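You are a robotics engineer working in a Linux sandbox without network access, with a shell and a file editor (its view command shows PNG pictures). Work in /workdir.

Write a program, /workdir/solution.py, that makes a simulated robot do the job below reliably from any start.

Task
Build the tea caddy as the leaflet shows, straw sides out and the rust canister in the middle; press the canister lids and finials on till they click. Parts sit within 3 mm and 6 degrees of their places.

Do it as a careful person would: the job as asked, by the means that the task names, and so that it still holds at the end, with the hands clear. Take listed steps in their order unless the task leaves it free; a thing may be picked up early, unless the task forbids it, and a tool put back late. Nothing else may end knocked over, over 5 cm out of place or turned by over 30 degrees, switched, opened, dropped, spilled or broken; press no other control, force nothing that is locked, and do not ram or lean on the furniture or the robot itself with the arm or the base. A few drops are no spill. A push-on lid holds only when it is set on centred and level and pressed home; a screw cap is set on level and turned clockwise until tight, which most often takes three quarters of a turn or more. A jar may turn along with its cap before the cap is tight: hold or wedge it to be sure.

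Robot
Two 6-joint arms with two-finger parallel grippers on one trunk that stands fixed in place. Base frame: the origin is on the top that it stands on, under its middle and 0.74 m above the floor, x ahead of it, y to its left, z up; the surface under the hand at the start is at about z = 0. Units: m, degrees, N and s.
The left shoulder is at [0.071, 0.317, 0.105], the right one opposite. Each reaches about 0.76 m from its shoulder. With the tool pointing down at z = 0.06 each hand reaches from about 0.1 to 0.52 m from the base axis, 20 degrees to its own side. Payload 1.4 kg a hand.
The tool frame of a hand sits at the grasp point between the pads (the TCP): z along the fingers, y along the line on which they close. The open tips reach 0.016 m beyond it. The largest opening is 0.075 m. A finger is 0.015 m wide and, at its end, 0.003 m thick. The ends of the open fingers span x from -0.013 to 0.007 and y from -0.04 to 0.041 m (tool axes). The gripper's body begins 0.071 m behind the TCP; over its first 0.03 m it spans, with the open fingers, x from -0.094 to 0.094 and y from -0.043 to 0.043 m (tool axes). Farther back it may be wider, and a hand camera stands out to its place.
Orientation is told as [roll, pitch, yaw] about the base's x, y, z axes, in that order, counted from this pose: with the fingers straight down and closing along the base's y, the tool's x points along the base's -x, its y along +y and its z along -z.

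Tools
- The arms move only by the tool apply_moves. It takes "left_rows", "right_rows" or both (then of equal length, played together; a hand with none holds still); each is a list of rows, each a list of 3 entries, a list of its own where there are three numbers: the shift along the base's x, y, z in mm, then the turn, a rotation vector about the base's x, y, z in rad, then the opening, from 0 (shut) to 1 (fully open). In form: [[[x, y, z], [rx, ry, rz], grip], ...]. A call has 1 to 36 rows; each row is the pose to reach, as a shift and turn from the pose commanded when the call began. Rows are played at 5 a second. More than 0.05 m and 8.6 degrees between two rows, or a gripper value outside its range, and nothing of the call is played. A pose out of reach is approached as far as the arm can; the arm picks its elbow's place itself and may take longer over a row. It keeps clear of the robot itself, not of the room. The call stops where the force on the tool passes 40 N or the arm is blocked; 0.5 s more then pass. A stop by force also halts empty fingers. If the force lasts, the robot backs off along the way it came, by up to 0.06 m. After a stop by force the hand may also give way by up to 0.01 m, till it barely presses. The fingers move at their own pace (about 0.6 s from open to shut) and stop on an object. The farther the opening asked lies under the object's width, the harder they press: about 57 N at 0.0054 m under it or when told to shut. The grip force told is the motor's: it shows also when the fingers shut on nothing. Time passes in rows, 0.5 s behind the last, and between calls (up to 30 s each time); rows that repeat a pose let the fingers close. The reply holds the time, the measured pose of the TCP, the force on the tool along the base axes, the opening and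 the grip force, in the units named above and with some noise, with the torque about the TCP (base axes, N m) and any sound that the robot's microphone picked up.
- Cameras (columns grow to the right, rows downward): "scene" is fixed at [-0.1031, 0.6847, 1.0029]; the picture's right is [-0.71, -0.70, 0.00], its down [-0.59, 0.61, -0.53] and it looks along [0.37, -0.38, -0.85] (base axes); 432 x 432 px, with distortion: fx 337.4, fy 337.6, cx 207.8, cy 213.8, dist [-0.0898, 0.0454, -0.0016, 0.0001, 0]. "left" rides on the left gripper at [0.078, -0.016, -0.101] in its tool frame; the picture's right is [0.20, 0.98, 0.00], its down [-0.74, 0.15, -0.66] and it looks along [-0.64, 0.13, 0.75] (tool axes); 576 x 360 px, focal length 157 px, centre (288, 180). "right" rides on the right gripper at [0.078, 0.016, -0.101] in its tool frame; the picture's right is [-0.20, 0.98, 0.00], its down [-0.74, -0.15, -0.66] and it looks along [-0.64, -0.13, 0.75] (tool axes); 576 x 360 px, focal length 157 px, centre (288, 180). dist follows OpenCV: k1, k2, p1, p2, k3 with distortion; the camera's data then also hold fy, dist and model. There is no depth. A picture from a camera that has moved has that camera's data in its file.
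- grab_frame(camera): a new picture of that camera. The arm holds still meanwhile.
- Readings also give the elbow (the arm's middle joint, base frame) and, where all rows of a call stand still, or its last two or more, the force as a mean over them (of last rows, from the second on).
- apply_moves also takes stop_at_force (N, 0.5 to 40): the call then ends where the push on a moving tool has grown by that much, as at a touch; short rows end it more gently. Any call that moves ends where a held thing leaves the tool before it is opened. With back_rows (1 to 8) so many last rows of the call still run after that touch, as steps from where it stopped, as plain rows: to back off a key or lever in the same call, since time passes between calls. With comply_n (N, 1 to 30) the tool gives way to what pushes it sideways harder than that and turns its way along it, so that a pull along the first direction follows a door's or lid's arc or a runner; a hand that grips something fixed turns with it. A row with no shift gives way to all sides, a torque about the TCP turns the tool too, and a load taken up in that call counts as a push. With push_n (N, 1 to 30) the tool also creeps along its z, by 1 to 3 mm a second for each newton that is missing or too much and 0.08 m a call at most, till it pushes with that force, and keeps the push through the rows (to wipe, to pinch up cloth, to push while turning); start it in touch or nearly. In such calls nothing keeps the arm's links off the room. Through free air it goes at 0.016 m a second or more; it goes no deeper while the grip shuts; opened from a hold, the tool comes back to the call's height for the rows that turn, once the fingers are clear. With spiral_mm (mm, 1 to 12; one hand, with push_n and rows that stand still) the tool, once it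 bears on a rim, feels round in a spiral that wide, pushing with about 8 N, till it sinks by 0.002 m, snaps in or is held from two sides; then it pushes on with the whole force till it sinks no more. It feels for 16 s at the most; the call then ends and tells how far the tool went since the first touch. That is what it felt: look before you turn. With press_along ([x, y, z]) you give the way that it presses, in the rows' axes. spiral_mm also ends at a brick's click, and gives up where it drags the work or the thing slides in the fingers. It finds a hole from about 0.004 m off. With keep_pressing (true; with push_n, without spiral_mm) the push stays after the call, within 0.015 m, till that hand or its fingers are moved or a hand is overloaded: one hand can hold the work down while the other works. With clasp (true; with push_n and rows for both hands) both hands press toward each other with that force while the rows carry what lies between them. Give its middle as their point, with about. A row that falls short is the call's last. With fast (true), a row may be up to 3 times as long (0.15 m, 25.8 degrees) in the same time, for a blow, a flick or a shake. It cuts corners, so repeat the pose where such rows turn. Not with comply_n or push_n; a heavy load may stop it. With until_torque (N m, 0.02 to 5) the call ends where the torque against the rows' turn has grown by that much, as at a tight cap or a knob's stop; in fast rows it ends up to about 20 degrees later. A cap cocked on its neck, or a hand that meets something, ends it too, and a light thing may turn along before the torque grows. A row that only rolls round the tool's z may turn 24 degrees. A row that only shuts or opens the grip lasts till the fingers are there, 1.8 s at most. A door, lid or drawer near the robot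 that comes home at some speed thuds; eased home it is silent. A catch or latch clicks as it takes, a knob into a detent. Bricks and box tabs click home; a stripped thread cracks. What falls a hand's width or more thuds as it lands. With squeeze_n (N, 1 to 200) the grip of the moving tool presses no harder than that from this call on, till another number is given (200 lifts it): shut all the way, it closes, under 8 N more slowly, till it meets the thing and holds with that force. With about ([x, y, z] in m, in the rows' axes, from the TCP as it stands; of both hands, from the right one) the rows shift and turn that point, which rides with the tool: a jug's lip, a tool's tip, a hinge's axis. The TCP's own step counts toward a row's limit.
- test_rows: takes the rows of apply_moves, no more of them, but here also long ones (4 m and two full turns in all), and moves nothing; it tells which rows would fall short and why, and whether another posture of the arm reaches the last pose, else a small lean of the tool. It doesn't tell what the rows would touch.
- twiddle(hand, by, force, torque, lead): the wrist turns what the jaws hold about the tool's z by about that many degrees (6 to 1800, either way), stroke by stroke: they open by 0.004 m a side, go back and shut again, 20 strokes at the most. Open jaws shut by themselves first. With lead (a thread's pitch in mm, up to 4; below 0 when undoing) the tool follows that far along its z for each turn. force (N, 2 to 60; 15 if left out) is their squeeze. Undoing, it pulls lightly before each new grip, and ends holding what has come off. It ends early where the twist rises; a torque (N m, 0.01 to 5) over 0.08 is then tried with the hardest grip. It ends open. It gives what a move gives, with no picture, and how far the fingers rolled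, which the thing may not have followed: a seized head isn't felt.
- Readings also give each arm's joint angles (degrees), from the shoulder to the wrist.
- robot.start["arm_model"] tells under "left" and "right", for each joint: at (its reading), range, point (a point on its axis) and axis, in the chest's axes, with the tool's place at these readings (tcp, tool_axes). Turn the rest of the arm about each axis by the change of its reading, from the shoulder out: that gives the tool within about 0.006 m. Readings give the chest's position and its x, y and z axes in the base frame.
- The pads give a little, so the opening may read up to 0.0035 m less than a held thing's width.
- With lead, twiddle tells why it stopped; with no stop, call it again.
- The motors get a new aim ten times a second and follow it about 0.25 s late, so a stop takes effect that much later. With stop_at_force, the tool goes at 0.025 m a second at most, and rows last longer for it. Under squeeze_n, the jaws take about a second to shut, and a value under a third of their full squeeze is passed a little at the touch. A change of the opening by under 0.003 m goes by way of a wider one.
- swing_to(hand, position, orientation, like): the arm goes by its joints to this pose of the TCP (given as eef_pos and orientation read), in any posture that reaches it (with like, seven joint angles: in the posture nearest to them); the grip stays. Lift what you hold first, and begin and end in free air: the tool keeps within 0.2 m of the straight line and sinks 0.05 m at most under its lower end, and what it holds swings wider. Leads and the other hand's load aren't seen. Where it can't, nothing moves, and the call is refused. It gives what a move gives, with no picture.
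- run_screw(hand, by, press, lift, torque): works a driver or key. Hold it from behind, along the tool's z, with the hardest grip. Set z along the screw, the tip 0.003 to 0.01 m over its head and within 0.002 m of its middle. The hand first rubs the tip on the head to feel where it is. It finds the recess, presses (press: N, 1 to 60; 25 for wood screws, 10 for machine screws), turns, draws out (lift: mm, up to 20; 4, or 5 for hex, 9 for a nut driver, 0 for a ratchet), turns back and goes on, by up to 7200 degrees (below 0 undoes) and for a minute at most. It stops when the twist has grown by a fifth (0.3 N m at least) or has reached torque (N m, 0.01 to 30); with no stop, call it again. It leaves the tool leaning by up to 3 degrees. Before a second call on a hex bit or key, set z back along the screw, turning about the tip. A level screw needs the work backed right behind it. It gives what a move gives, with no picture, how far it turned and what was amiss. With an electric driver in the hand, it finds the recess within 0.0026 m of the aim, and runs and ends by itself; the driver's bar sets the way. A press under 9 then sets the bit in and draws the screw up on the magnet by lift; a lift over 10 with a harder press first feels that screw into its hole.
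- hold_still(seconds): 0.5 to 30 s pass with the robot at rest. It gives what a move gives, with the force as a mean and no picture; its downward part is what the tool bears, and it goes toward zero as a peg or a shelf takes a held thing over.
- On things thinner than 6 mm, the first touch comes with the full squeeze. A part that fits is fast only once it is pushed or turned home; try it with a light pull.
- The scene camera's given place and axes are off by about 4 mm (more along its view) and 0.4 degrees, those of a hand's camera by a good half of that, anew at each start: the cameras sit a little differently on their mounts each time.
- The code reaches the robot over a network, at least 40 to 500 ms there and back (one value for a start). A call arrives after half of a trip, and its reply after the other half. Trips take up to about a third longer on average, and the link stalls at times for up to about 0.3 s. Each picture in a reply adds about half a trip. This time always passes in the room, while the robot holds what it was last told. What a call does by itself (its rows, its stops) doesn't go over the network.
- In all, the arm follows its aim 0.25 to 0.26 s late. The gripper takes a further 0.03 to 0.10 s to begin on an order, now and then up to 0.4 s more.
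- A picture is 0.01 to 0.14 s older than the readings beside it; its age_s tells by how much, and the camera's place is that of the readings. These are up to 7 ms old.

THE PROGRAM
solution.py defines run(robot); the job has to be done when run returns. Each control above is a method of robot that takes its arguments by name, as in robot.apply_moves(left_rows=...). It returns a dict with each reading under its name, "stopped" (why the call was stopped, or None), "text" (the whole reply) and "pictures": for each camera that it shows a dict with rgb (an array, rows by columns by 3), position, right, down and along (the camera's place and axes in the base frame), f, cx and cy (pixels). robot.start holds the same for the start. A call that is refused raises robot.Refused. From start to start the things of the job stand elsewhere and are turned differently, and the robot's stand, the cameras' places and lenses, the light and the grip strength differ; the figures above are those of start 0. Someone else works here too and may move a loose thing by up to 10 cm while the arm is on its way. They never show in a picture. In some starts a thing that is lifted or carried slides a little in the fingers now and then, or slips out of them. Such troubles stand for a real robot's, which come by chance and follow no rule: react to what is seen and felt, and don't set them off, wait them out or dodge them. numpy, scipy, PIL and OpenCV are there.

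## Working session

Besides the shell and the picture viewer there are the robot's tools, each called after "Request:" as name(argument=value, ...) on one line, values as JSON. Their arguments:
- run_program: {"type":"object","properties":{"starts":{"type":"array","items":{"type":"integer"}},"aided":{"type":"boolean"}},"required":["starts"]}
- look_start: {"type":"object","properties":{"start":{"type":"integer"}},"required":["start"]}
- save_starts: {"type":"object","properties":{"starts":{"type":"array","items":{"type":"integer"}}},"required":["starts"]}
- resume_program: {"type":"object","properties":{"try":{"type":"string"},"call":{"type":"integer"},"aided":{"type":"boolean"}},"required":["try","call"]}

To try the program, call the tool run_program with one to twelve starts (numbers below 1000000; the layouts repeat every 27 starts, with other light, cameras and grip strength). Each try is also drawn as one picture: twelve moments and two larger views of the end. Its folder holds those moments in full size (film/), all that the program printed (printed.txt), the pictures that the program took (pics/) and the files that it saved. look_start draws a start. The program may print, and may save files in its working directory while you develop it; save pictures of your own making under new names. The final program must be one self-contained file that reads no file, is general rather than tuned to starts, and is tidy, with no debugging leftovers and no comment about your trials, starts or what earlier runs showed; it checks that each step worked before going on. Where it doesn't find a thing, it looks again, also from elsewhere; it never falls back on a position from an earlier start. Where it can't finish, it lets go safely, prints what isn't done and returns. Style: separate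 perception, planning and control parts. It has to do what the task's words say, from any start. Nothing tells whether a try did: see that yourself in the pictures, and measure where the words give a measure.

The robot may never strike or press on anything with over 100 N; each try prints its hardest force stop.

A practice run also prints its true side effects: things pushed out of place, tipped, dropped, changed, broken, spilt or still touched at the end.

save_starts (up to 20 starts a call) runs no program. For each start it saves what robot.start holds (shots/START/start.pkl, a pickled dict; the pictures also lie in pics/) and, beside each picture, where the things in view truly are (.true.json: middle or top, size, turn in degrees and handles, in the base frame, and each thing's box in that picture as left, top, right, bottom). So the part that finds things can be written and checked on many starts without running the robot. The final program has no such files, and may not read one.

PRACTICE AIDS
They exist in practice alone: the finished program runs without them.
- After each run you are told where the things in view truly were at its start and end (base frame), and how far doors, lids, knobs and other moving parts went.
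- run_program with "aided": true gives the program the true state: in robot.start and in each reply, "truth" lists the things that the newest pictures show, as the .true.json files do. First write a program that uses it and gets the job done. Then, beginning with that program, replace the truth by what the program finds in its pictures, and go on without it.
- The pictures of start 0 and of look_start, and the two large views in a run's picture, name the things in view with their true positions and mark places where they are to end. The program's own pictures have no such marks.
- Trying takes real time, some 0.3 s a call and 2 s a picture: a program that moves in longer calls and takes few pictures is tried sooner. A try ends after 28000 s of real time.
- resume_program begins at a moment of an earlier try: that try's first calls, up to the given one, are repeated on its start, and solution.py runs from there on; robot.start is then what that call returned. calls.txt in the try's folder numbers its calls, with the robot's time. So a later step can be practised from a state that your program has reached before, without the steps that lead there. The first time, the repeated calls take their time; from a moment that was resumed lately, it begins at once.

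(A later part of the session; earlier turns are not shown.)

```bash
cd /workdir; cat src/h_plan.py
```

```text
# =============================================================================
# Planning: which hand takes which part, how, and to where
# =============================================================================

class Seat:
    """A place for a part. catches are the heights (mm) above it at which the part may snag on its way down."""

    def __init__(self, kind, local, catches, on=None, clicks=False):
        self.kind, self.local, self.catches, self.on, self.clicks = kind, local, np.array(catches) * MM, on, clicks
        self.part, self.done = None, False

    @property
    def base(self):
        return self.on and self.on.part

    @property
    def pose(self):
        return self.base.pose @ self.local if self.on else self.local

    @property
    def entry(self):
        """Where the part should be as it meets its first catch, but at the seat's height."""
        return self.pose

    @property
    def upright(self):
        return self.local[2, 2] > 0.5

    @property
    def risk(self):
        """The cost of leaving a part here: a panel on its edge may fall over on the open table."""
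        return 25 * (self.kind in PANELS.values() and self.upright and not self.on)

    @property
    def deep(self):
        return self.hover > 0.016

    @property
    def hover(self):
        return max(self.catches, default=0.005) + 0.007


class Grooves(Seat):
    """The seat of a panel, which follows the mouths of the grooves that its ends go into."""

    def __init__(self, kind, local, on, posts):
        super().__init__(kind, local, [59.5], on)
        self.posts = [post for post in posts if size(post.local[:3, 3] - local[:3, 3]) < kind.feet.max() + 0.012]

    @property
    def entry(self):
        if not all(post.part for post in self.posts):
            return self.pose
        mouths = np.array([inverse(self.pose) @ post.part.pose @ POSTS.turns @ (0.0105, 0, 0.0595, 1) for post in self.posts])[..., :3]
        mouths = np.where(mouths[..., 2:] > 0.03, mouths, 1)
        mouths = [m[np.linalg.norm(m, axis=1).argmin(), :2] for m in mouths]
        if len(mouths) == 1:
            mouths.append(mouths[0] - (2 * np.sign(mouths[0][0]) * (self.kind.feet.max() - 0.002), 0))
        a, b = sorted(mouths, key=lambda mouth: mouth[0])
        return self.pose @ upright(*(a + b) / 2, 0, np.arctan2(*(b - a)[::-1]))


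def filled_by(thing):
    seat = Seat(thing.kind, np.eye(4), [])
    seat.part = thing
    return seat


def at(x, y, z, yaw=0):
    return upright(x * MM, y * MM, z * MM, yaw * DEG)


def caddy(plinth, rack):
    """The leaflet's steps, each a name and the seats that it fills in any order; and the stands for panels.

    A stand keeps a panel from falling over while it is taken anew: a slot of the rack, or a groove for one end.
    """
    ground, board = filled_by(plinth), filled_by(rack)
    rings = [Seat(kind, at(*ring, 17.7), [2.9], ground) for kind, ring in zip(CANISTERS, RINGS)]
    posts = [Seat(POSTS, at(*rod, 17.7), [78.3, 56.3], ground) for rod in RODS]
    ends = [Grooves(PANELS[41], at(x, 0, 17.7, yaw), ground, posts) for x, yaw in ((80, 90), (-80, 270))]
    sides = [Grooves(PANELS[71], at(0, y, 17.7, yaw), ground, posts) for y, yaw in ((-50, 0), (50, 180))]
    collar = Seat(COLLARS, at(0, 0, 77.5), [18.5], ground)
    steps = [("canisters", [ring]) for ring in rings] + [
        ("canister lids", [Seat(CAPS, at(0, 0, 37.3), [5.2], ring, clicks=True) for ring in rings]),
        ("posts", posts), ("short panels", ends), ("long panels", sides), ("collar", [collar]),
        ("finials", [Seat(FINIALS, at(*rod, 87.7), [8.3], ground, clicks=True) for rod in RODS]),
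        ("sunburst lid", [Seat(SUNBURSTS, at(0, 0, 3.5), [6.5], collar)])]
    stands = [Grooves(PANELS[41], at(30 * i, 50 * j, 17.7, yaw), ground, posts) for i, j in CORNERS for yaw in (0, 180)]
    for half, kind in PANELS.items():
        for way in (np.eye(4), frame(turn([0, np.pi / 2, 0]), (-29.5 * MM, 0, half * MM))):
            stands += [Seat(kind, slot @ spin @ way, [11.2], board) for _, slot in SLOTS for spin in spins(2)]
    return steps, stands


class Move:
    """One hand takes a thing where it is so wide, with the tool at `grip` in its axes, and sets it down at the seat."""

    def __init__(self, cost, side, thing, grip, width, seat):
        self.cost, self.side, self.thing, self.grip, self.width, self.seat = cost, side, thing, grip, width, seat


NO_MOVE = Move(np.inf, None, None, None, 0, None)
DETOUR = 3.0


def withdrawn(tools, height, pose):
    """Poses of the tool raised by this height; from a thing whose pose is on the table, a leaning tool also draws back."""
    tools = raised(tools, height)
    tools[..., :2, 3] -= tools[..., :2, 2] * height * (pose[2, 3] < 0.003)
    return tools


class Options:
    """What it costs each hand to be at a thing in some pose, for each of the thing's turns and grips."""
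    RISE, BERTH, GAP = 0.035, 0.007, 0.0035

    def __init__(self, scene, kind, pose, way_out, spare, without, fussy=1.0, held=None):
        grips, widths, extra = (kind.grips, kind.widths, kind.costs) if not held \
            else (inverse(held.local)[None], np.array([held.width]), np.zeros(1))
        meant = pose @ kind.turns[:, None] @ grips
        tools, lean = off_the_table(meant), np.arccos(np.clip(-meant[..., 2, 2], -1, 1))
        fit = (lean < 62 * DEG) & (abs(tools[..., 2, 1]) < 0.3) & (tools[..., 2, 3] < meant[..., 2, 3] + 6 * MM)
        self.scene, self.tools, self.way_out, self.openings = scene, tools, way_out, widths + 2 * spare
        self.axes = np.array([place[:2, 3] for place, _ in scene.trunk])
        near = np.linalg.norm((tools @ (0, 0, -0.07, 1))[..., None, :2] - self.axes, axis=-1).min(-1) < 0.22
        self.costs, self.unchecked = {}, {side: near.copy() for side in scene.hands}
        for hand in [held.parent] if held else scene.hands.values():
            costs = self.costs[hand.side] = np.full(lean.shape, np.inf)
            for width in np.unique(widths[fit.any(0)]):
                chosen, room = fit & (widths == width), Room(scene, hand, width + 2 * spare, without=without)
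                costs[chosen] = self.strain(room, [way_out(tools[chosen], share) for share in (0, 0.5, 1)], spare, bool(held))
            costs += fussy * ((lean / (28 * DEG)) ** 2 + extra / 2)

    @staticmethod
    def strain(room, stages, spare, forced):
        """The cost of being near the joints' ends and near things, at the worst of these stages of the tool."""
        stages = [room.hand.angles_for(tools) for tools in stages]
        slack = np.min([margin for _, margin in stages], 0) / DEG
        clear, fine = np.full(len(slack), -np.inf), slack > (-0.7 if forced else 0)
        if fine.any():
            clear[fine] = np.min([room.clearance(angles[fine]) for angles, _ in stages], 0) / MM
        cost = (stages[0][0][:, 5] / (160 * DEG)) ** 2 + np.maximum(0, 2 - slack / 4) + 3 * np.maximum(0, 1.5 - slack)
        cost += np.maximum(0, min(spare / MM, 5) - clear) + 4 * np.maximum(0, 0.5 - clear)
        return np.where(clear > -4, cost + room.reluctance(stages[0][0]), np.inf)

    def bears_out(self, side, grip):
        """Whether a grip's least cost stands. Near its own body the robot is asked how much farther it would let the hand go."""
        hand, way = self.scene.hands[side], (self.costs[side][:, grip].argmin(), grip)
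        if not self.unchecked[side][way]:
            return True
        tool, self.unchecked[side][way] = self.tools[way], False
        inward = np.r_[unit(min(self.axes - tool[:2, 3], key=size)), -1, 0, 0, 0]
        tools = [self.way_out(tool, share) for share in (1, 0.5)] + [nudged(tool, inward * mm * MM) for mm in range(0, 10, 2)]
        cost = (np.inf, np.inf, np.inf, 12, 5, 2, 0.7, 0)[hand.probe(hand.angles_for(tools)[0], self.openings[grip])]
        self.costs[side][way] += cost
        return not cost

    @classmethod
    def to_take(cls, scene, thing, pose, without=()):
        return cls(scene, thing.kind, pose, lambda tools, share: withdrawn(tools, share * cls.RISE, pose),
                   cls.BERTH, [thing, *without])

    @classmethod
    def to_set(cls, scene, seat, without=(), held=None):
        return cls(scene, seat.kind, seat.pose, lambda tools, share: raised(tools, share * max(seat.hover, cls.RISE)),
                   cls.GAP, without, 3.5 if seat.on else 1.0, held)

    @property
    def handiest(self):
        return min(self.costs, key=lambda side: self.costs[side].min())

    @property
    def least(self):
        return self.costs[self.handiest].min()


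def best_move(thing, taking, seat, setting):
    while True:
        totals = {side: costs.min(0) + setting.costs[side].min(0) for side, costs in taking.costs.items()}
        side = min(totals, key=lambda side: totals[side].min())
        kind, grip = thing.kind, totals[side].argmin()
        if np.isinf(totals[side][grip]) or (taking.bears_out(side, grip) and setting.bears_out(side, grip)):
            tool = kind.turns[taking.costs[side][:, grip].argmin()] @ kind.grips[grip]
            return Move(totals[side][grip], side, thing, tool, kind.widths[grip], seat)


def cost_of(move):
    return move.cost


def best_spin(scene, held, seat):
    """How a held thing is best turned at a seat, in the seat's axes; None if its hand cannot put it there."""
    options, side = Options.to_set(scene, seat, [held], held), held.parent.side
    while np.isfinite(options.least):
        if options.bears_out(side, 0):
            return held.kind.turns[options.costs[side].argmin()]
    return None


def free_places(scene, thing, sides):
    """Poses on the open table, among the other things, that suit these hands, the handiest first."""
    others = [(other.pose, other.shape) for other in scene.things if other is not thing]
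    others += scene.trunk
    table = cv2.convexHull(np.float32([pose[:2, 3] for pose, _ in others]))
    spots = [spot for spot in itertools.product(np.arange(0.14, 0.7, 0.02), np.arange(-0.5, 0.8, 0.02))
             if cv2.pointPolygonTest(table, spot, False) > 0]
    spots.sort(key=lambda spot: sum(abs(size(spot - scene.hands[side].chain.foot) - 0.28) for side in sides))
    turned = [upright(yaw=yaw * DEG) for yaw in range(0, 360, 30)]
    ways = turned[:1 if thing.kind.round else 12 // (thing.kind.turns[:, 2, 2] > 0).sum()]
    if thing.lies:
        ways = ways * (thing.kind not in PANELS.values()) + [way @ rest.pose for rest in thing.kind.rests[1:] for way in turned]
    for need in (0.045, 0.02):
        used = []
        for spot in spots[:200]:
            if all(size(np.subtract(spot, other)) > 0.05 for other in used):
                poses = [upright(*spot) @ way for way in ways]
                poses = [pose for pose in poses if room_around(pose, thing.shape, others) > need]
                used += [spot] if poses else []
                yield from poses


def stops(scene, thing, sides):
    """Seats where a thing may be left for a while: the vacant stands that suit it, then free places."""
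    others = [(other.pose, other.shape) for other in scene.things if other is not thing and other.kind in PANELS.values()]
    for stand in scene.stands:
        if stand.kind is thing.kind and (stand.upright or thing.lies):
            if room_around(stand.pose, thing.shape, others) > 0.01:
                yield stand
    for pose in free_places(scene, thing, sides):
        yield Seat(thing.kind, pose, [])


def relay(scene, thing, taking, seat, setting):
    """The best move of a thing to a stop, costed together with its way on from there to the seat.

    A thing that lies may need several stops before it stands.
    """
    best, known = NO_MOVE, []
    for stop in itertools.islice(stops(scene, thing, [taking.handiest, setting.handiest]), 48):
        leaving = Options.to_take(scene, thing, stop.pose)
        coming = Options.to_set(scene, stop, [thing]) if stop.on else leaving
        ways_on = [(seat, setting, -DETOUR)] + known * (not stop.upright)
        onward = min(best_move(thing, leaving, there, options).cost + DETOUR + rest for there, options, rest in ways_on) + stop.risk
        known.append((stop, coming, onward))
        move = best_move(thing, taking, stop, coming)
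        move.cost += DETOUR + onward
        best = min(best, move, key=cost_of)
        if best.cost < taking.least + DETOUR + setting.least + 1.5:
            break
    return best


def unblocking(scene, thing, setting):
    """The best move that takes a loose part out of the way to a thing, costed together with what is then left to do."""
    def distance(other):
        return size(other.pose[:2, 3] - thing.pose[:2, 3])

    loose = [other for other in scene.things if other is not thing and not other.parent and len(other.kind.grips) and distance(other) < 0.25]
    least = Options.to_take(scene, thing, thing.pose, loose).least
    for other in sorted(loose, key=distance, reverse=True):
        rest = [one for one in loose if one is not other]
        loose = rest if Options.to_take(scene, thing, thing.pose, rest).least < least + 3 else loose
    best = NO_MOVE
    for other in loose if np.isfinite(least) else ():
        taking = Options.to_take(scene, other, other.pose)
        for stop in itertools.islice(stops(scene, other, [taking.handiest]), 10):
            move = best_move(other, taking, stop, Options.to_take(scene, other, stop.pose))
            move.cost += (1 + len(loose)) * DETOUR + least + setting.least
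            best = min(best, move, key=cost_of)
    return best


def plan(scene, things, seats, whim, draws):
    """The best move of one of these things to one of these seats, or else a move that makes that easier.

    A whim above 0 shakes the costs, so that a move that has failed is not made again in just the same way.
    """
    takings = {thing: Options.to_take(scene, thing, thing.pose) for thing in things}
    for options in takings.values():
        for costs in options.costs.values():
            costs += whim * (draws.random() + draws.random(costs.shape[1]) + draws.random((len(costs), 1)))
    settings = {seat: Options.to_set(scene, seat, [seat.part]) for seat in seats}
    pairs = [(thing, takings[thing], seat, settings[seat]) for thing in things for seat in seats if thing.kind is seat.kind]
    best = min([NO_MOVE] + [best_move(*pair) for pair in pairs], key=cost_of)
    for thing, taking, seat, setting in sorted(pairs, key=lambda pair: pair[1].least + pair[3].least):
        if taking.least + DETOUR + setting.least + 1 < best.cost:
            best = min(best, relay(scene, thing, taking, seat, setting), key=cost_of)
        if taking.least > 4 * DETOUR and 4 * DETOUR + setting.least < best.cost:
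            best = min(best, unblocking(scene, thing, setting), key=cost_of)
    return best if np.isfinite(best.cost) else None


class Pecks:
    """Chooses where to aim a part (x, y and turn, in its seat's axes), given where it did not go in."""

    def __init__(self, feet):
        draws, reach = np.random.default_rng(0), np.linalg.norm(feet, axis=1).max()
        self.errors = draws.normal(size=(900, 3)) * draws.choice([0.6, 1.0, 1.8], (900, 1)) * (MM, MM, 0.5 * DEG * (reach > 0))
        self.errors[0], self.odds, self.feet = 0, np.ones(900), feet

    def apart(self, aims):
        """How far the worst of the part's feet is from its place, for each aim and each error that there may be."""
        shifts = np.reshape(aims, (-1, 1, 1, 3)) - self.errors[:, None]
        return np.linalg.norm(shifts[..., :2] + shifts[..., 2:] * self.feet[:, 1::-1] * (-1, 1), axis=-1).max(-1)

    def failed(self, landing):
        self.odds *= 1 - 0.9 * np.exp(-(self.apart(landing)[0] / (1.0 * MM)) ** 3)

    def best(self):
        if self.odds.min() == 1:
            return self.errors[0]
        return self.errors[(np.exp(-(self.apart(self.errors[:300]) / (1.1 * MM)) ** 2) @ self.odds).argmax()]
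```

```bash
cd /workdir; cat src/k_job.py
```

```text
# =============================================================================
# The job
# =============================================================================

VIEWS = [("left", posture) for posture in (
    (-90, -20, 100, 80, 40, 80), (-60, -10, 110, 70, 50, 100), (-40, -10, 90, 80, 40, 100), (-40, -20, 120, 80, 50, 80),
    (20, -20, 100, 80, 100, 50), (50, -30, 100, 70, 100, -100), (-20, 10, 90, 80, 130, -80), (-70, -20, 100, 80, 70, -80))] \
    + [("right", posture) for posture in (
        (20, 0, 90, 80, 40, 20), (-60, 0, 100, 80, 40, 100), (-30, -30, 110, 70, 60, -90), (70, -10, 100, 80, 130, -100))]
ELSEWHERE = np.array([(0.45, 0.0), (0.4, 0.5), (0.4, -0.3), (0.62, 0.25), (0.2, 0.1), (0.2, 0.6)])
LARGE = [LEAFLETS, COLLARS, SUNBURSTS, FULL_RACKS]
SMALL = CANISTERS + [CAPS] * 3 + [POSTS] * 4 + [FINIALS] * 4


class Job(Builder):
    PATIENCE = 16

    def __init__(self, robot):
        super().__init__(robot)
        self.pictures, self.plinth, self.steps = [], None, None
        self.lost, self.errand, self.whim, self.draws = [], None, 0, np.random.default_rng(0)
        self.trouble = Trouble("the part does not get to its place")

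    def refit(self):
        """Fits the arms' errors and all places anew to the pictures of the survey; if an arm goes astray, in another order."""
        pictures, astray = self.pictures, []
        for _ in range(4):
            for hand in astray:
                hand.forget()
                pictures = sorted(pictures, key=lambda picture: picture.hand is hand and self.draws.random())
            self.scene.distrust_hands()
            for thing in self.scene.things:
                self.scene.put(thing, thing.pose, ON_TABLE)
            self.scene.review(pictures)
            astray = [hand for hand in self.scene.hands.values()
                      if sum(picture.agreement for picture in pictures if picture.hand is hand) < 0]
            if not astray:
                break
            trace("astray %s" % [hand.side for hand in astray])

    def missing(self, kinds):
        kinds = list(kinds)
        for thing in self.scene.things:
            if thing.kind in kinds:
                kinds.remove(thing.kind)
        return kinds

    def find(self, kinds):
        """Looks for those of these kinds that are still missing. Gives the spots that need a closer look."""
        if not self.missing(kinds):
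            return []
        search = Search(self.pictures, self.scene.things, self.scene.walls)
        for kind, pose in search.share_out(self.missing(kinds)):
            self.scene.put(Thing(kind), pose, ON_TABLE)
        self.refit()
        return search.doubtful

    def take_bearings(self):
        """Finds the plinth, by which the arms' errors are first measured, then the leaflet and the walls."""
        plinth = Thing(PLINTHS)
        guesses = [(*guess, picture) for picture in self.pictures
                   for guess in Search([picture]).guesses(PLINTH, PLINTHS.rests[0], 2)]
        for _, pose, first in sorted(guesses, key=lambda guess: -guess[0]):
            first.hand.forget()
            self.scene.distrust_hands()
            self.scene.put(plinth, pose, spreads(12, 0.05, 0.03, 5))
            self.scene.review([first] + self.pictures)
            self.refit()
            if sum(picture.agreement > 0 for picture in self.pictures) > 2:
                self.plinth = plinth
                self.find([LEAFLETS])
                return self.find_walls()
        self.scene.things = []
        for picture in self.pictures:
            picture.hand.forget()
        self.scene.review(self.pictures)

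    def find_walls(self):
        """One wall is taken to stand right behind the leaflet's prop; the one beside it is looked for."""
        for thing in self.scene.things:
            if thing.kind is LEAFLETS:
                walls = [thing.pose @ upright(0.19), wall_beyond(self.pictures, thing.pose @ upright(-0.3, 0.3, 0, np.pi / 2))]
                self.scene.walls = [(pose, WALL) for pose in walls if pose is not None]

    def view_from(self, arm, posture):
        """A list with the picture from this posture, or an empty one if there is no way there."""
        if arm.hand.pose[2, 3] < 0.14:
            arm.rise(0.17)
        try:
            arm.travel(posture, [(np.eye(4), CLUTTER)])
        except Lost:
            raise
        except Trouble as trouble:
            trace("skip view %s" % trouble)
            return []
        return [self.look(arm)]

    def views_of(self, spot, count):
        for arm in self.arms.values():
            arm.rise(0.15)
        arm = min(self.arms.values(), key=lambda arm: size(spot - arm.hand.chain.foot) - 0.15 * bool(arm.load))
        self.make_way(arm)
        postures = viewpoints(arm.room([(np.eye(4), CLUTTER)]), np.r_[spot, 0], count, self.draws)
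        return [picture for posture in postures for picture in self.view_from(arm, posture)]

    def survey(self):
        for side, posture in VIEWS:
            self.pictures += self.view_from(self.arms[side], np.array(posture) * DEG)
            if len(self.pictures) >= 4 and not self.plinth:
                self.take_bearings()
        if not self.plinth:
            raise Hopeless("the plinth is nowhere to be seen")
        self.scene.things = [self.plinth]
        self.refit()
        doubtful = self.find(LARGE) + self.find(SMALL)
        for spot in ELSEWHERE:
            if self.missing(LARGE + SMALL):
                trace("looking again for %s" % [kind.name for kind in self.missing(LARGE + SMALL)])
                for place in doubtful[:1] + [spot]:
                    self.pictures += self.views_of(place, 2)
                doubtful = self.find(LARGE) + self.find(SMALL)
        self.find_walls()
        rack = next((thing for thing in self.scene.things if thing.kind is FULL_RACKS), None)
        if rack is None:
            raise Hopeless("the rack of panels is nowhere to be seen")
        rack.kind, rack.shape = RACKS, RACK
        for kind, pose in SLOTS:
            self.scene.put(Thing(kind), rack.pose @ pose, IN_RACK, rack)
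        self.read_colours()
        self.steps, self.scene.stands = caddy(self.plinth, rack)
        trace("found %d" % len(self.scene.things))

    def read_colours(self):
        """Tells the canisters apart, and each panel's straw side from its back, by hue alone."""
        share = functools.cache(functools.partial(share_seen, self.pictures, self.scene.things))
        canisters = [thing for thing in self.scene.things if thing.kind in CANISTERS]
        kinds = max(itertools.permutations(CANISTERS), key=lambda kinds: sum(
            share(thing, thing.shape.hull[0].stuff, kind.shape.hull[0].stuff) for thing, kind in zip(canisters, kinds)))
        for thing, kind in zip(canisters, kinds):
            trace("recoloured" * (thing.kind is not kind))
            thing.kind, thing.shape = kind, kind.shape
        for thing in self.scene.things:
            if thing.kind in PANELS.values() and share(thing, BACK, TEAL) > share(thing, TEAL, TEAL) + 0.04:
                trace("flipped")
                self.scene.put(thing, thing.pose @ upright(yaw=np.pi), IN_RACK, thing.parent)

    def look_for(self, thing):
        """Finds a thing again that is not where it was: near there first, then farther afield."""
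        scene, spot, pictures = self.scene, thing.pose[:2, 3], []
        pile = scene.riding_on(thing) or [thing]
        kind = piled(thing, pile) if len(pile) > 1 else thing.kind
        scene.things = [other for other in scene.things if other not in pile]
        try:
            for place, span, count in [(spot, 0.14, 3), (spot, 0.25, 3)] + [(place, 0.5, 2) for place in ELSEWHERE]:
                pictures += self.views_of(place, count)
                search = Search(pictures, scene.things, scene.walls, place - span, place + span)
                found = [(pose, None) for _, pose in search.share_out([kind])]
                if thing.parent and not found:
                    score, pose = search.test(thing.shape, thing.pose, spreads(1, 1, 1, 1))
                    found = [(pose, thing.parent)] * int(score > 0.4)
                for pose, parent in found:
                    scene.things += pile
                    scene.put(thing, pose, IN_RACK if parent else ON_TABLE, parent)
                    scene.review(pictures, pile)
                    trace("found again %s at %s from %s" % (kind.name, pose[:3, 3] / MM, spot / MM))
                    return
        finally:
            scene.things += [other for other in pile if other not in scene.things]
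        raise Hopeless("the " + kind.name + " is nowhere to be seen")

    def put_aside(self, arm):
        """Frees a hand by setting what it holds on a stand or on the open table."""
        arm.rise(0.15)
        for seat in itertools.islice(stops(self.scene, arm.load, [arm.side]), 60):
            if best_spin(self.scene, arm.load, seat) is not None:
                return self.set_down(arm, seat)
        raise Trouble("no place for the " + arm.load.kind.name)

    def advance(self, seats):
        """Makes one move towards filling these seats."""
        if self.lost:
            self.look_for(self.lost[-1])
            self.lost.pop()
            return
        for arm in self.arms.values():
            if arm.load:
                seat, self.errand = self.errand, None
                return self.set_down(arm, seat) if seat else self.put_aside(arm)
        trace("checkpoint", self)
        astray = [seat for seat in seats if seat.part]
        used = [seat.part for _, others in self.steps for seat in others]
        things = [thing for thing in self.scene.things if thing not in used and any(thing.kind is seat.kind for seat in seats)]
        things, seats = ([astray[0].part], astray[:1]) if astray else (things, seats)
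        move = plan(self.scene, things, seats, self.whim, self.draws)
        trace("move", self, move)
        if move is None:
            raise Trouble("neither hand can bring the part to its place")
        self.take(move)
        self.errand = move.seat
        for seat in astray[:1]:
            seat.part = None

    def build(self):
        for _, seats in self.steps:
            while not all(seat.done for seat in seats):
                self.fill_one([seat for seat in seats if not seat.done])
        trace("checkpoint", self)

    def fill_one(self, seats):
        """Goes on, in spite of troubles, until one more of these seats is filled."""
        self.whim = 0
        for _ in range(self.PATIENCE):
            errand = self.errand
            try:
                self.advance(seats)
            except Hopeless:
                raise
            except Lost as lost:
                trace("TROUBLE %s" % lost)
                self.lost += [lost.thing] * (lost.thing not in self.lost)
                self.errand, self.trouble = errand, lost
            except Trouble as trouble:
                trace("TROUBLE %s" % trouble)
                self.whim, self.trouble = self.whim + 1, trouble
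            if any(seat.done for seat in seats):
                return
        raise self.trouble

    def clear_away(self):
        """Puts down what is held, and takes both hands clear."""
        for arm in sorted(self.arms.values(), key=lambda arm: arm.hand.pose[2, 3]):
            for action in (self.put_aside, self.lower, self.lift_clear, self.park):
                with contextlib.suppress(Trouble):
                    if arm.load or action in (self.lift_clear, self.park):
                        action(arm)

    def lower(self, arm):
        """Sets what a hand holds on whatever is beneath it."""
        while arm.hand.pose[2, 3] > 0.015 and arm.force[2] < 5:
            arm.slide(raised(arm.hand.pose, -0.005), free=False)
        self.release(arm)

    def lift_clear(self, arm):
        arm.rise(0.17)

    def left_undone(self):
        return [name for name, seats in self.steps if not all(seat.done for seat in seats)] if self.steps else ["everything"]


def run(robot):
    job = Job(robot)
    try:
        job.survey()
        job.build()
    except Trouble as trouble:
        print("Cannot go on:", trouble)
    job.clear_away()
    undone = dict.fromkeys(job.left_undone())
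    print("Not done: " + ", ".join(undone) if undone else "The tea caddy is built.")
```

```bash
cd /workdir; cat src/g_room.py src/i_arm.py
```

```text
# =============================================================================
# Planning: keeping clear of things on the way
# =============================================================================

def hand_balls(side, width):
    """Balls (x, y, z, radius) in the tool's axes that fill the hand, opened to this width, and its camera."""
    half, balls = width / MM / 2, []
    levels, *columns = np.transpose(FINGER)
    for z in (14.8, 12, 8, 4, 0, -5, -10, -16, -23, -30, -38, -46, -55):
        back, front, thick = (np.interp(z, levels, column) for column in columns)
        radius, count = thick / 2, min(6, 1 + int(np.ceil((front - back - thick) / max(thick, 4))))
        balls += [(x, way * (half + radius), z, radius + max(0, -z / 25))
                  for x in np.linspace(back + radius, front - radius, count) for way in (1, -1)]
    span = max(30, half + 12)
    balls += [(x, y, -78, 22) for x in (-80, -56, -32, -8) for y in np.linspace(-span, span, 4)]
    lens = -1 if side == "left" else 1
    balls += [(-44, 0, -115, 38), (-44, 0, -160, 42), (87, 18 * lens, -111, 21), (55, 12 * lens, -124, 18), (20, 0, -128, 20)]
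    return np.array(balls) * MM


def body_of(hand, angles):
    """An arm in some posture as (pose, shape) pairs, for the other arm to keep clear of."""
    (tool,), (joints,) = hand.poses_at(angles)
    spots = np.vstack([np.linspace(joints[i], joints[i + 1], 4) for i in (1, 2)])
    return [(tool, OTHER_HAND)] + [(upright(*spot), LINK) for spot in spots]


class Room:
    """What one arm has to keep clear of, as things stand now."""
    MARGIN = 0.015

    def __init__(self, scene, hand, width, load=None, without=(), extra=()):
        self.hand, self.balls = hand, hand_balls(hand.side, width)
        self.tips = (self.balls[:, 2] > -0.012).sum()
        if load:
            cargo = load.shape.balls
            self.balls = np.vstack([self.balls, np.c_[apply(load.local, cargo[:, :3]), cargo[:, 3]]])
        self.placed = [(thing.pose, thing.shape) for thing in scene.things if thing is not load and thing not in without]
        self.placed += [*scene.trunk, *scene.walls, *extra]

    def clearance(self, angles):
        """The least distance of the arm from anything, for each set of joint angles; far is told as 0.03."""
        tools, joints = self.hand.poses_at(angles)
        links = [joints[:, a] + share * (joints[:, b] - joints[:, a])
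                 for a, b, shares in ((1, 2, (0.5, 0.75)), (2, 3, (0, 0.25, 0.5, 0.75, 1)), (3, 4, (1,))) for share in shares]
        points = np.concatenate([self.balls[:, :3] @ tools[:, :3, :3].transpose(0, 2, 1) + tools[:, None, :3, 3],
                                 np.stack(links, 1)], 1).reshape(-1, 3)
        radii = np.tile(np.r_[self.balls[:, 3], np.full(len(links), 0.04)], len(tools))
        leeway = np.tile(0.006 * (np.arange(len(radii) // len(tools)) < self.tips), len(tools))
        least = np.minimum(points[:, 2] - radii + leeway, 0.03)
        for pose, shape in self.placed:
            offsets = points - apply(pose, shape.centre)
            close = np.flatnonzero(np.einsum("ij,ij->i", offsets, offsets) < (shape.radius + radii + 0.03) ** 2)
            local = apply(inverse(pose), points[close])
            for solid in shape.hull if len(close) else ():
                least[close] = np.minimum(least[close], solid.distance(local) - radii[close])
        return least.reshape(len(tools), -1).min(1)

    def reluctance(self, angles):
        """A cost of postures like those where the arm has been held up before."""
        return 4 * np.log1p(sum(np.exp(-((angles - other) ** 2).sum(1) / (20 * DEG) ** 2) for other in self.hand.refused))

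    def lofted(self, angles, height):
        """The posture with the tool raised to this height, leant outward and drawn in no more than it has to be."""
        pose = self.hand.poses_at(angles)[0][0]
        if pose[2, 3] >= height:
            return angles
        out = np.r_[unit(pose[:2, 3] - self.hand.chain.foot), 0]
        ways = sorted(itertools.product(range(0, 65, 5), range(0, 200, 20)), key=lambda way: way[0] + way[1] / 2)
        poses = [nudged(pose, np.r_[-out * inward * MM, np.cross(out, (0, 0, lean * DEG))]) for lean, inward in ways]
        postures, margins = self.hand.angles_for(raised(np.array(poses), height - pose[2, 3]))
        enough = min(2 * DEG, self.hand.chain.slack(angles) - 0.5 * DEG)
        return postures[np.argmax(margins > enough)] if margins.max() > enough else angles

    def shortfall(self, corners):
        """By how much a way through these postures comes too close to things; near its ends less room is asked."""
        path = joined(self.hand, corners, 0.012, 4 * DEG)
        room, places = self.clearance(path), self.hand.poses_at(path)[0][:, :3, 3]
        ends = [np.clip(room[i], worst, 0.004) - 0.001 + 0.2 * np.linalg.norm(places - places[i], axis=1)
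                for i, worst in ((0, -1), (-1, -0.003))]
        return (np.minimum(self.MARGIN, np.minimum(*ends)) - room).max()

    def way_to(self, goal):
        """The postures to pass through on a clear way from where the arm is, or None."""
        start, best = self.hand.angles, (0.008, None)
        heights = (0, 0.11, 0.15, 0.19, 0.24, 0.3)
        ups, downs = ([self.lofted(end, height) for height in heights] for end in (start, goal))
        ways = [[start, ups[i], downs[j], goal] for i, j in
                sorted(itertools.product(range(6), repeat=2), key=lambda pair: sum(pair) + 2 * abs(pair[0] - pair[1]))]
        ways += [[start, ups[i], ups[j], np.r_[ups[j][0], DRAWN_IN, ups[j][5]], np.r_[downs[j][0], DRAWN_IN, downs[j][5]],
                  downs[j], downs[k], goal] for i, j, k in ((3, 3, 3), (1, 3, 1), (0, 0, 0), (1, 4, 3), (3, 4, 1), (2, 5, 2))]
        tried = set()
        for way in ways:
            way = [b for a, b in zip([None] + way, way) if a is None or size(a - b) > 1e-6]
            if np.array(way).tobytes() not in tried:
                tried.add(np.array(way).tobytes())
                best = min(best, (self.shortfall(way), way), key=lambda found: found[0])
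                if best[0] <= 0:
                    break
        return best[1]


def viewpoints(room, spot, count, draws):
    """Clear postures from which the camera has a spot in plain view, each from another side."""
    hand = room.hand
    postures = draws.uniform((-115, -30, 55, 25, 40, -110), (115, 35, 120, 82, 140, 110), (5000, 6)) * DEG
    tools = hand.poses_at(postures)[0]
    eyes = tools[:, :3, :3] @ hand.camera.local[:3, 3] + tools[:, :3, 3]
    aside = np.arccos((unit(spot - eyes) * (tools[:, :3, :3] @ unit(np.array([-0.2, 0, 1])))).sum(1))
    costs = np.linalg.norm(spot - eyes, axis=1) + 0.5 * np.maximum(aside - 15 * DEG, 0) + 0.02 * abs(postures - hand.angles).max(1)
    best = [i for i in np.argsort(costs)[:600] if hand.chain.slack(postures[i]) > 3 * DEG]
    best = np.array(best)[room.clearance(postures[best]) > 0.02]
    chosen = []
    for _ in range(count if len(best) else 0):
        chosen.append(best[costs[best].argmin()])
        costs += np.maximum(0.16 - np.linalg.norm(eyes - eyes[chosen[-1]], axis=1), 0) * 1.5
    return postures[chosen]


DRAWN_IN = np.array([-25, 95, 75, 90]) * DEG


def joined(hand, corners, length, angle):
    """Postures along straight lines between joint angles, so close that the tool moves and turns at most so much."""
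    path = [corners[0]]
    for start, end in zip(corners, corners[1:]):
        tools = hand.chain.forward(np.linspace(start, end, 9))[0]
        shifts = np.linalg.norm(np.diff(tools[:, :3, 3], axis=0), axis=1)
        turns = Rotation.from_matrix(tools[1:, :3, :3] @ tools[:-1, :3, :3].transpose(0, 2, 1)).magnitude()
        count = int(np.ceil(8 * max(shifts.max() / length, turns.max() / angle, 0.01)))
        path += list(np.linspace(start, end, count + 1)[1:])


def straight(start, end, length, angle=3 * DEG):
    """Poses along a straight line, without its start."""
    step = gap(start, end)
    count = int(np.ceil(max(size(step[:3]) / length, size(step[3:]) / angle, 0.01)))
    return np.array([nudged(start, step * (i + 1) / count) for i in range(count)])


# =============================================================================
# Control: one arm
# =============================================================================

class Trouble(Exception):
    """A step did not go as planned."""


class Hopeless(Trouble):
    """Trying again will not help."""


class Lost(Trouble):
    def __init__(self, thing):
        super().__init__("the " + thing.kind.name + " is not where it was")
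        self.thing = thing


class Arm:
    """Moves one arm to true poses. Its joints are springs with friction, so each is aimed a little beyond its goal."""
    FRICTION = np.array([0.17, 0.28, 0.22, 0.2, 0.2, 0.2]) * DEG
    STIFFNESS = np.array([80, 80, 80, 10, 10, 10])

    def __init__(self, robot, scene, side):
        self.robot, self.scene, self.side, self.hand = robot, scene, side, scene.hands[side]
        self.aim, self.droop, self.short, self.snapshot = self.hand.angles, np.zeros(6), False, None
        self.opening, self.load, self.clicked, self.reply = OPEN, None, False, robot.start
        self.hand.probe = self.probe

    def call(self, control, **arguments):
        """Uses one of the robot's controls, and listens for a click."""
        try:
            reply = control(**arguments)
        except self.robot.Refused as refusal:
            raise Trouble("the robot refused a call: %s" % refusal) from refusal
        self.clicked |= bool(re.search("^heard.*(snap|click)", reply["text"], re.MULTILINE))
        return reply

    @property
    def force(self):
        return np.array(self.reply[self.side + "_force"])

    def rows(self, aims, opening):
        """The rows that command these joint angles."""
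        start, *poses = self.hand.chain.forward([self.aim, *aims])[0]
        rows, turned = [], np.zeros(3)
        for step in (gap(start, pose) for pose in poses):
            turned = min(step[3:], step[3:] - 2 * np.pi * unit(step[3:]), key=lambda vector: size(vector - turned))
            rows.append([list(step[:3] / MM), list(turned), min(opening / OPEN, 1.0)])
        return {self.side + "_rows": rows}

    def probe(self, postures, opening):
        """Asks the robot, without moving, through how many of these postures it would go before it meets its own body."""
        lofted = self.room().lofted
        way = [self.aim, lofted(self.aim, 0.2), lofted(postures[0], 0.2), lofted(postures[0], 0.125)]
        way = joined(self.hand, way, 0.2, 30 * DEG)[1:]
        text = self.call(self.robot.test_rows, **self.rows([*way, *postures], opening))["text"]
        met = re.search(r"row (\d+): the arm would meet the robot's body", text)
        trace("probe %d %s" % (len(way), text[text.find("("):][:60]))
        return max(int(met[1]) - len(way) - 1, 0) if met and int(met[1]) >= len(way) else len(postures)

    def play(self, aims):
        """Commands these joint angles, one to a row. Tells whether all rows were played."""
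        aims = list(np.clip(aims, self.hand.chain.low, self.hand.chain.high))
        aims = list(joined(self.hand, [self.aim, aims[0]], 0.04, 8 * DEG)[1:-1]) + aims
        for first in range(0, len(aims), 36):
            batch = aims[first:first + 36]
            self.reply = self.call(self.robot.apply_moves, **self.rows(batch, self.opening))
            self.scene.follow(self.hand, self.hand.read(self.reply))
            self.aim, self.short = batch[-1], "out of reach" in self.reply["text"]
            halted = self.reply["stopped"] or (self.short and abs(self.aim - self.droop - self.hand.angles).max() > 5 * DEG)
            if "would meet" in self.reply["text"]:
                self.hand.refused.append(self.hand.angles)
            if halted or self.short:
                trace("halted %s %s" % (self.reply["stopped"], self.short and self.reply["text"].split("out of reach")[1][35:130].split("\n")[0]))
                self.aim = self.hand.angles + self.droop
            if self.load and self.hand.width < 0.4 * self.load.width:
                raise Lost(self.let_go())
            if halted:
                return False
        return True

    def let_go(self):
        """Notes that the hand is empty, and gives what it held."""
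        thing, self.load = self.load, None
        return self.scene.put(thing, thing.pose, spreads(0.6, 1, 1, 1.5))

    def run_along(self, path, free=True):
        """Takes the joints' readings along a path. In free air, what they miss at the end is allowed for from then on."""
        aims, lag, last = [], np.zeros(6), self.hand.angles
        for angles in path:
            lag, last = np.clip(lag + 1.5 * (angles - last), -self.FRICTION, self.FRICTION), angles
            aims.append(angles + self.droop + lag)
        done = self.play(aims)
        if done and free and not self.short:
            miss = np.clip(path[-1] - self.hand.angles, -2 * DEG, 2 * DEG)
            self.droop = np.clip(self.droop + 0.8 * miss - 0.55 * np.clip(miss, -0.3 * DEG, 0.3 * DEG), -5 * DEG, 5 * DEG)
        return done

    def room(self, extra=()):
        return Room(self.scene, self.hand, max(self.opening, self.hand.width), self.load, extra=extra)

    def travel(self, goal, extra=()):
        """Goes to a posture by a way that keeps clear of things."""
        others = [piece for hand in self.scene.hands.values() if hand is not self.hand for piece in body_of(hand, hand.angles)]
        corners = self.room([*others, *extra]).way_to(goal)
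        if corners is None:
            self.hand.refused.append(goal)
            raise Trouble("no clear way for the " + self.side + " arm")
        path = [goal][:len(corners) < 2]
        for leg in zip(corners, corners[1:]):
            path += [*joined(self.hand, leg, 0.03, 7 * DEG)[1:], leg[1]]
        if not self.run_along(path):
            raise Trouble("the " + self.side + " arm was stopped on its way")

    def reach(self, pose, height=0.0):
        """Travels to a pose, or to the posture at this height above it."""
        self.travel(self.room().lofted(self.hand.angles_for(pose)[0][0], height))

    def rise(self, height):
        """Draws the hand straight up to this height."""
        room = self.room()
        levels = np.arange(height, self.hand.pose[2, 3], -0.02)[::-1]
        if len(levels):
            corners = [self.hand.angles] + [room.lofted(self.hand.angles, level) for level in levels]
            self.run_along(joined(self.hand, corners, 0.022, 7 * DEG)[1:])

    def lift(self, height):
        """Draws the hand straight up by this much, or as far as the arm reaches."""
        path, margins = self.hand.angles_for(straight(self.hand.pose, raised(self.hand.pose, height), 0.008))
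        path = path[np.minimum.accumulate(margins) > -1.5 * DEG]
        if len(path):
            self.run_along(path)

    def slide(self, pose, step=0.008, free=True):
        """Goes to a pose in a straight line."""
        path, margins = self.hand.angles_for(straight(self.hand.pose, pose, step))
        if margins.min() < -1.5 * DEG:
            raise Trouble("out of the " + self.side + " arm's reach")
        if not self.run_along(path, free):
            raise Trouble("the " + self.side + " arm was stopped")

    def settle(self, pose, tolerance, points=((0, 0, 0),), tries=4, free=True):
        """Goes to a pose, and tries again while one of these points of the tool misses its place."""
        for _ in range(tries):
            misses = (apply(pose, points) - apply(self.hand.pose, points)) * (1, 1, 0.4)
            if np.linalg.norm(misses, axis=1).max() < tolerance and size(gap(self.hand.pose, pose)[3:]) < DEG:
                break
            self.slide(pose, 0.004, free)

    def press(self, force, point, angles=None):
        """Bears straight down at a point with this force, from this posture or the present one."""
        angles = self.hand.angles if angles is None else angles
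        torques = np.r_[0, 0, -force, np.cross(point, (0, 0, -force))] @ self.hand.slopes[:, Hand.OFFSET]
        aim = angles + self.droop + torques / self.STIFFNESS
        self.play(np.vstack([joined(self.hand, [self.aim, aim], 0.005, 1.5 * DEG)[1:], aim]))

    def grip(self, opening):
        self.opening = float(np.clip(opening, 0, OPEN))
        self.play([self.aim])

    def open_around(self, width):
        """Opens the fingers off a thing of this width. If they jam between other things, they close a little again."""
        self.opening = min(width + 2 * Options.GAP, OPEN)
        self.play([self.hand.angles + self.droop] * 2)
        if self.hand.width < self.opening - 2 * MM:
            trace("jammed %.1f" % (self.hand.width / MM))
            self.grip(max(self.hand.width - 2 * MM, width + 0.5 * MM))

    def look(self):
        picture = Picture(self.call(self.robot.grab_frame, camera=self.side)["pictures"][self.side], self.hand)
        self.hand.grey = picture.grey
        return picture
```

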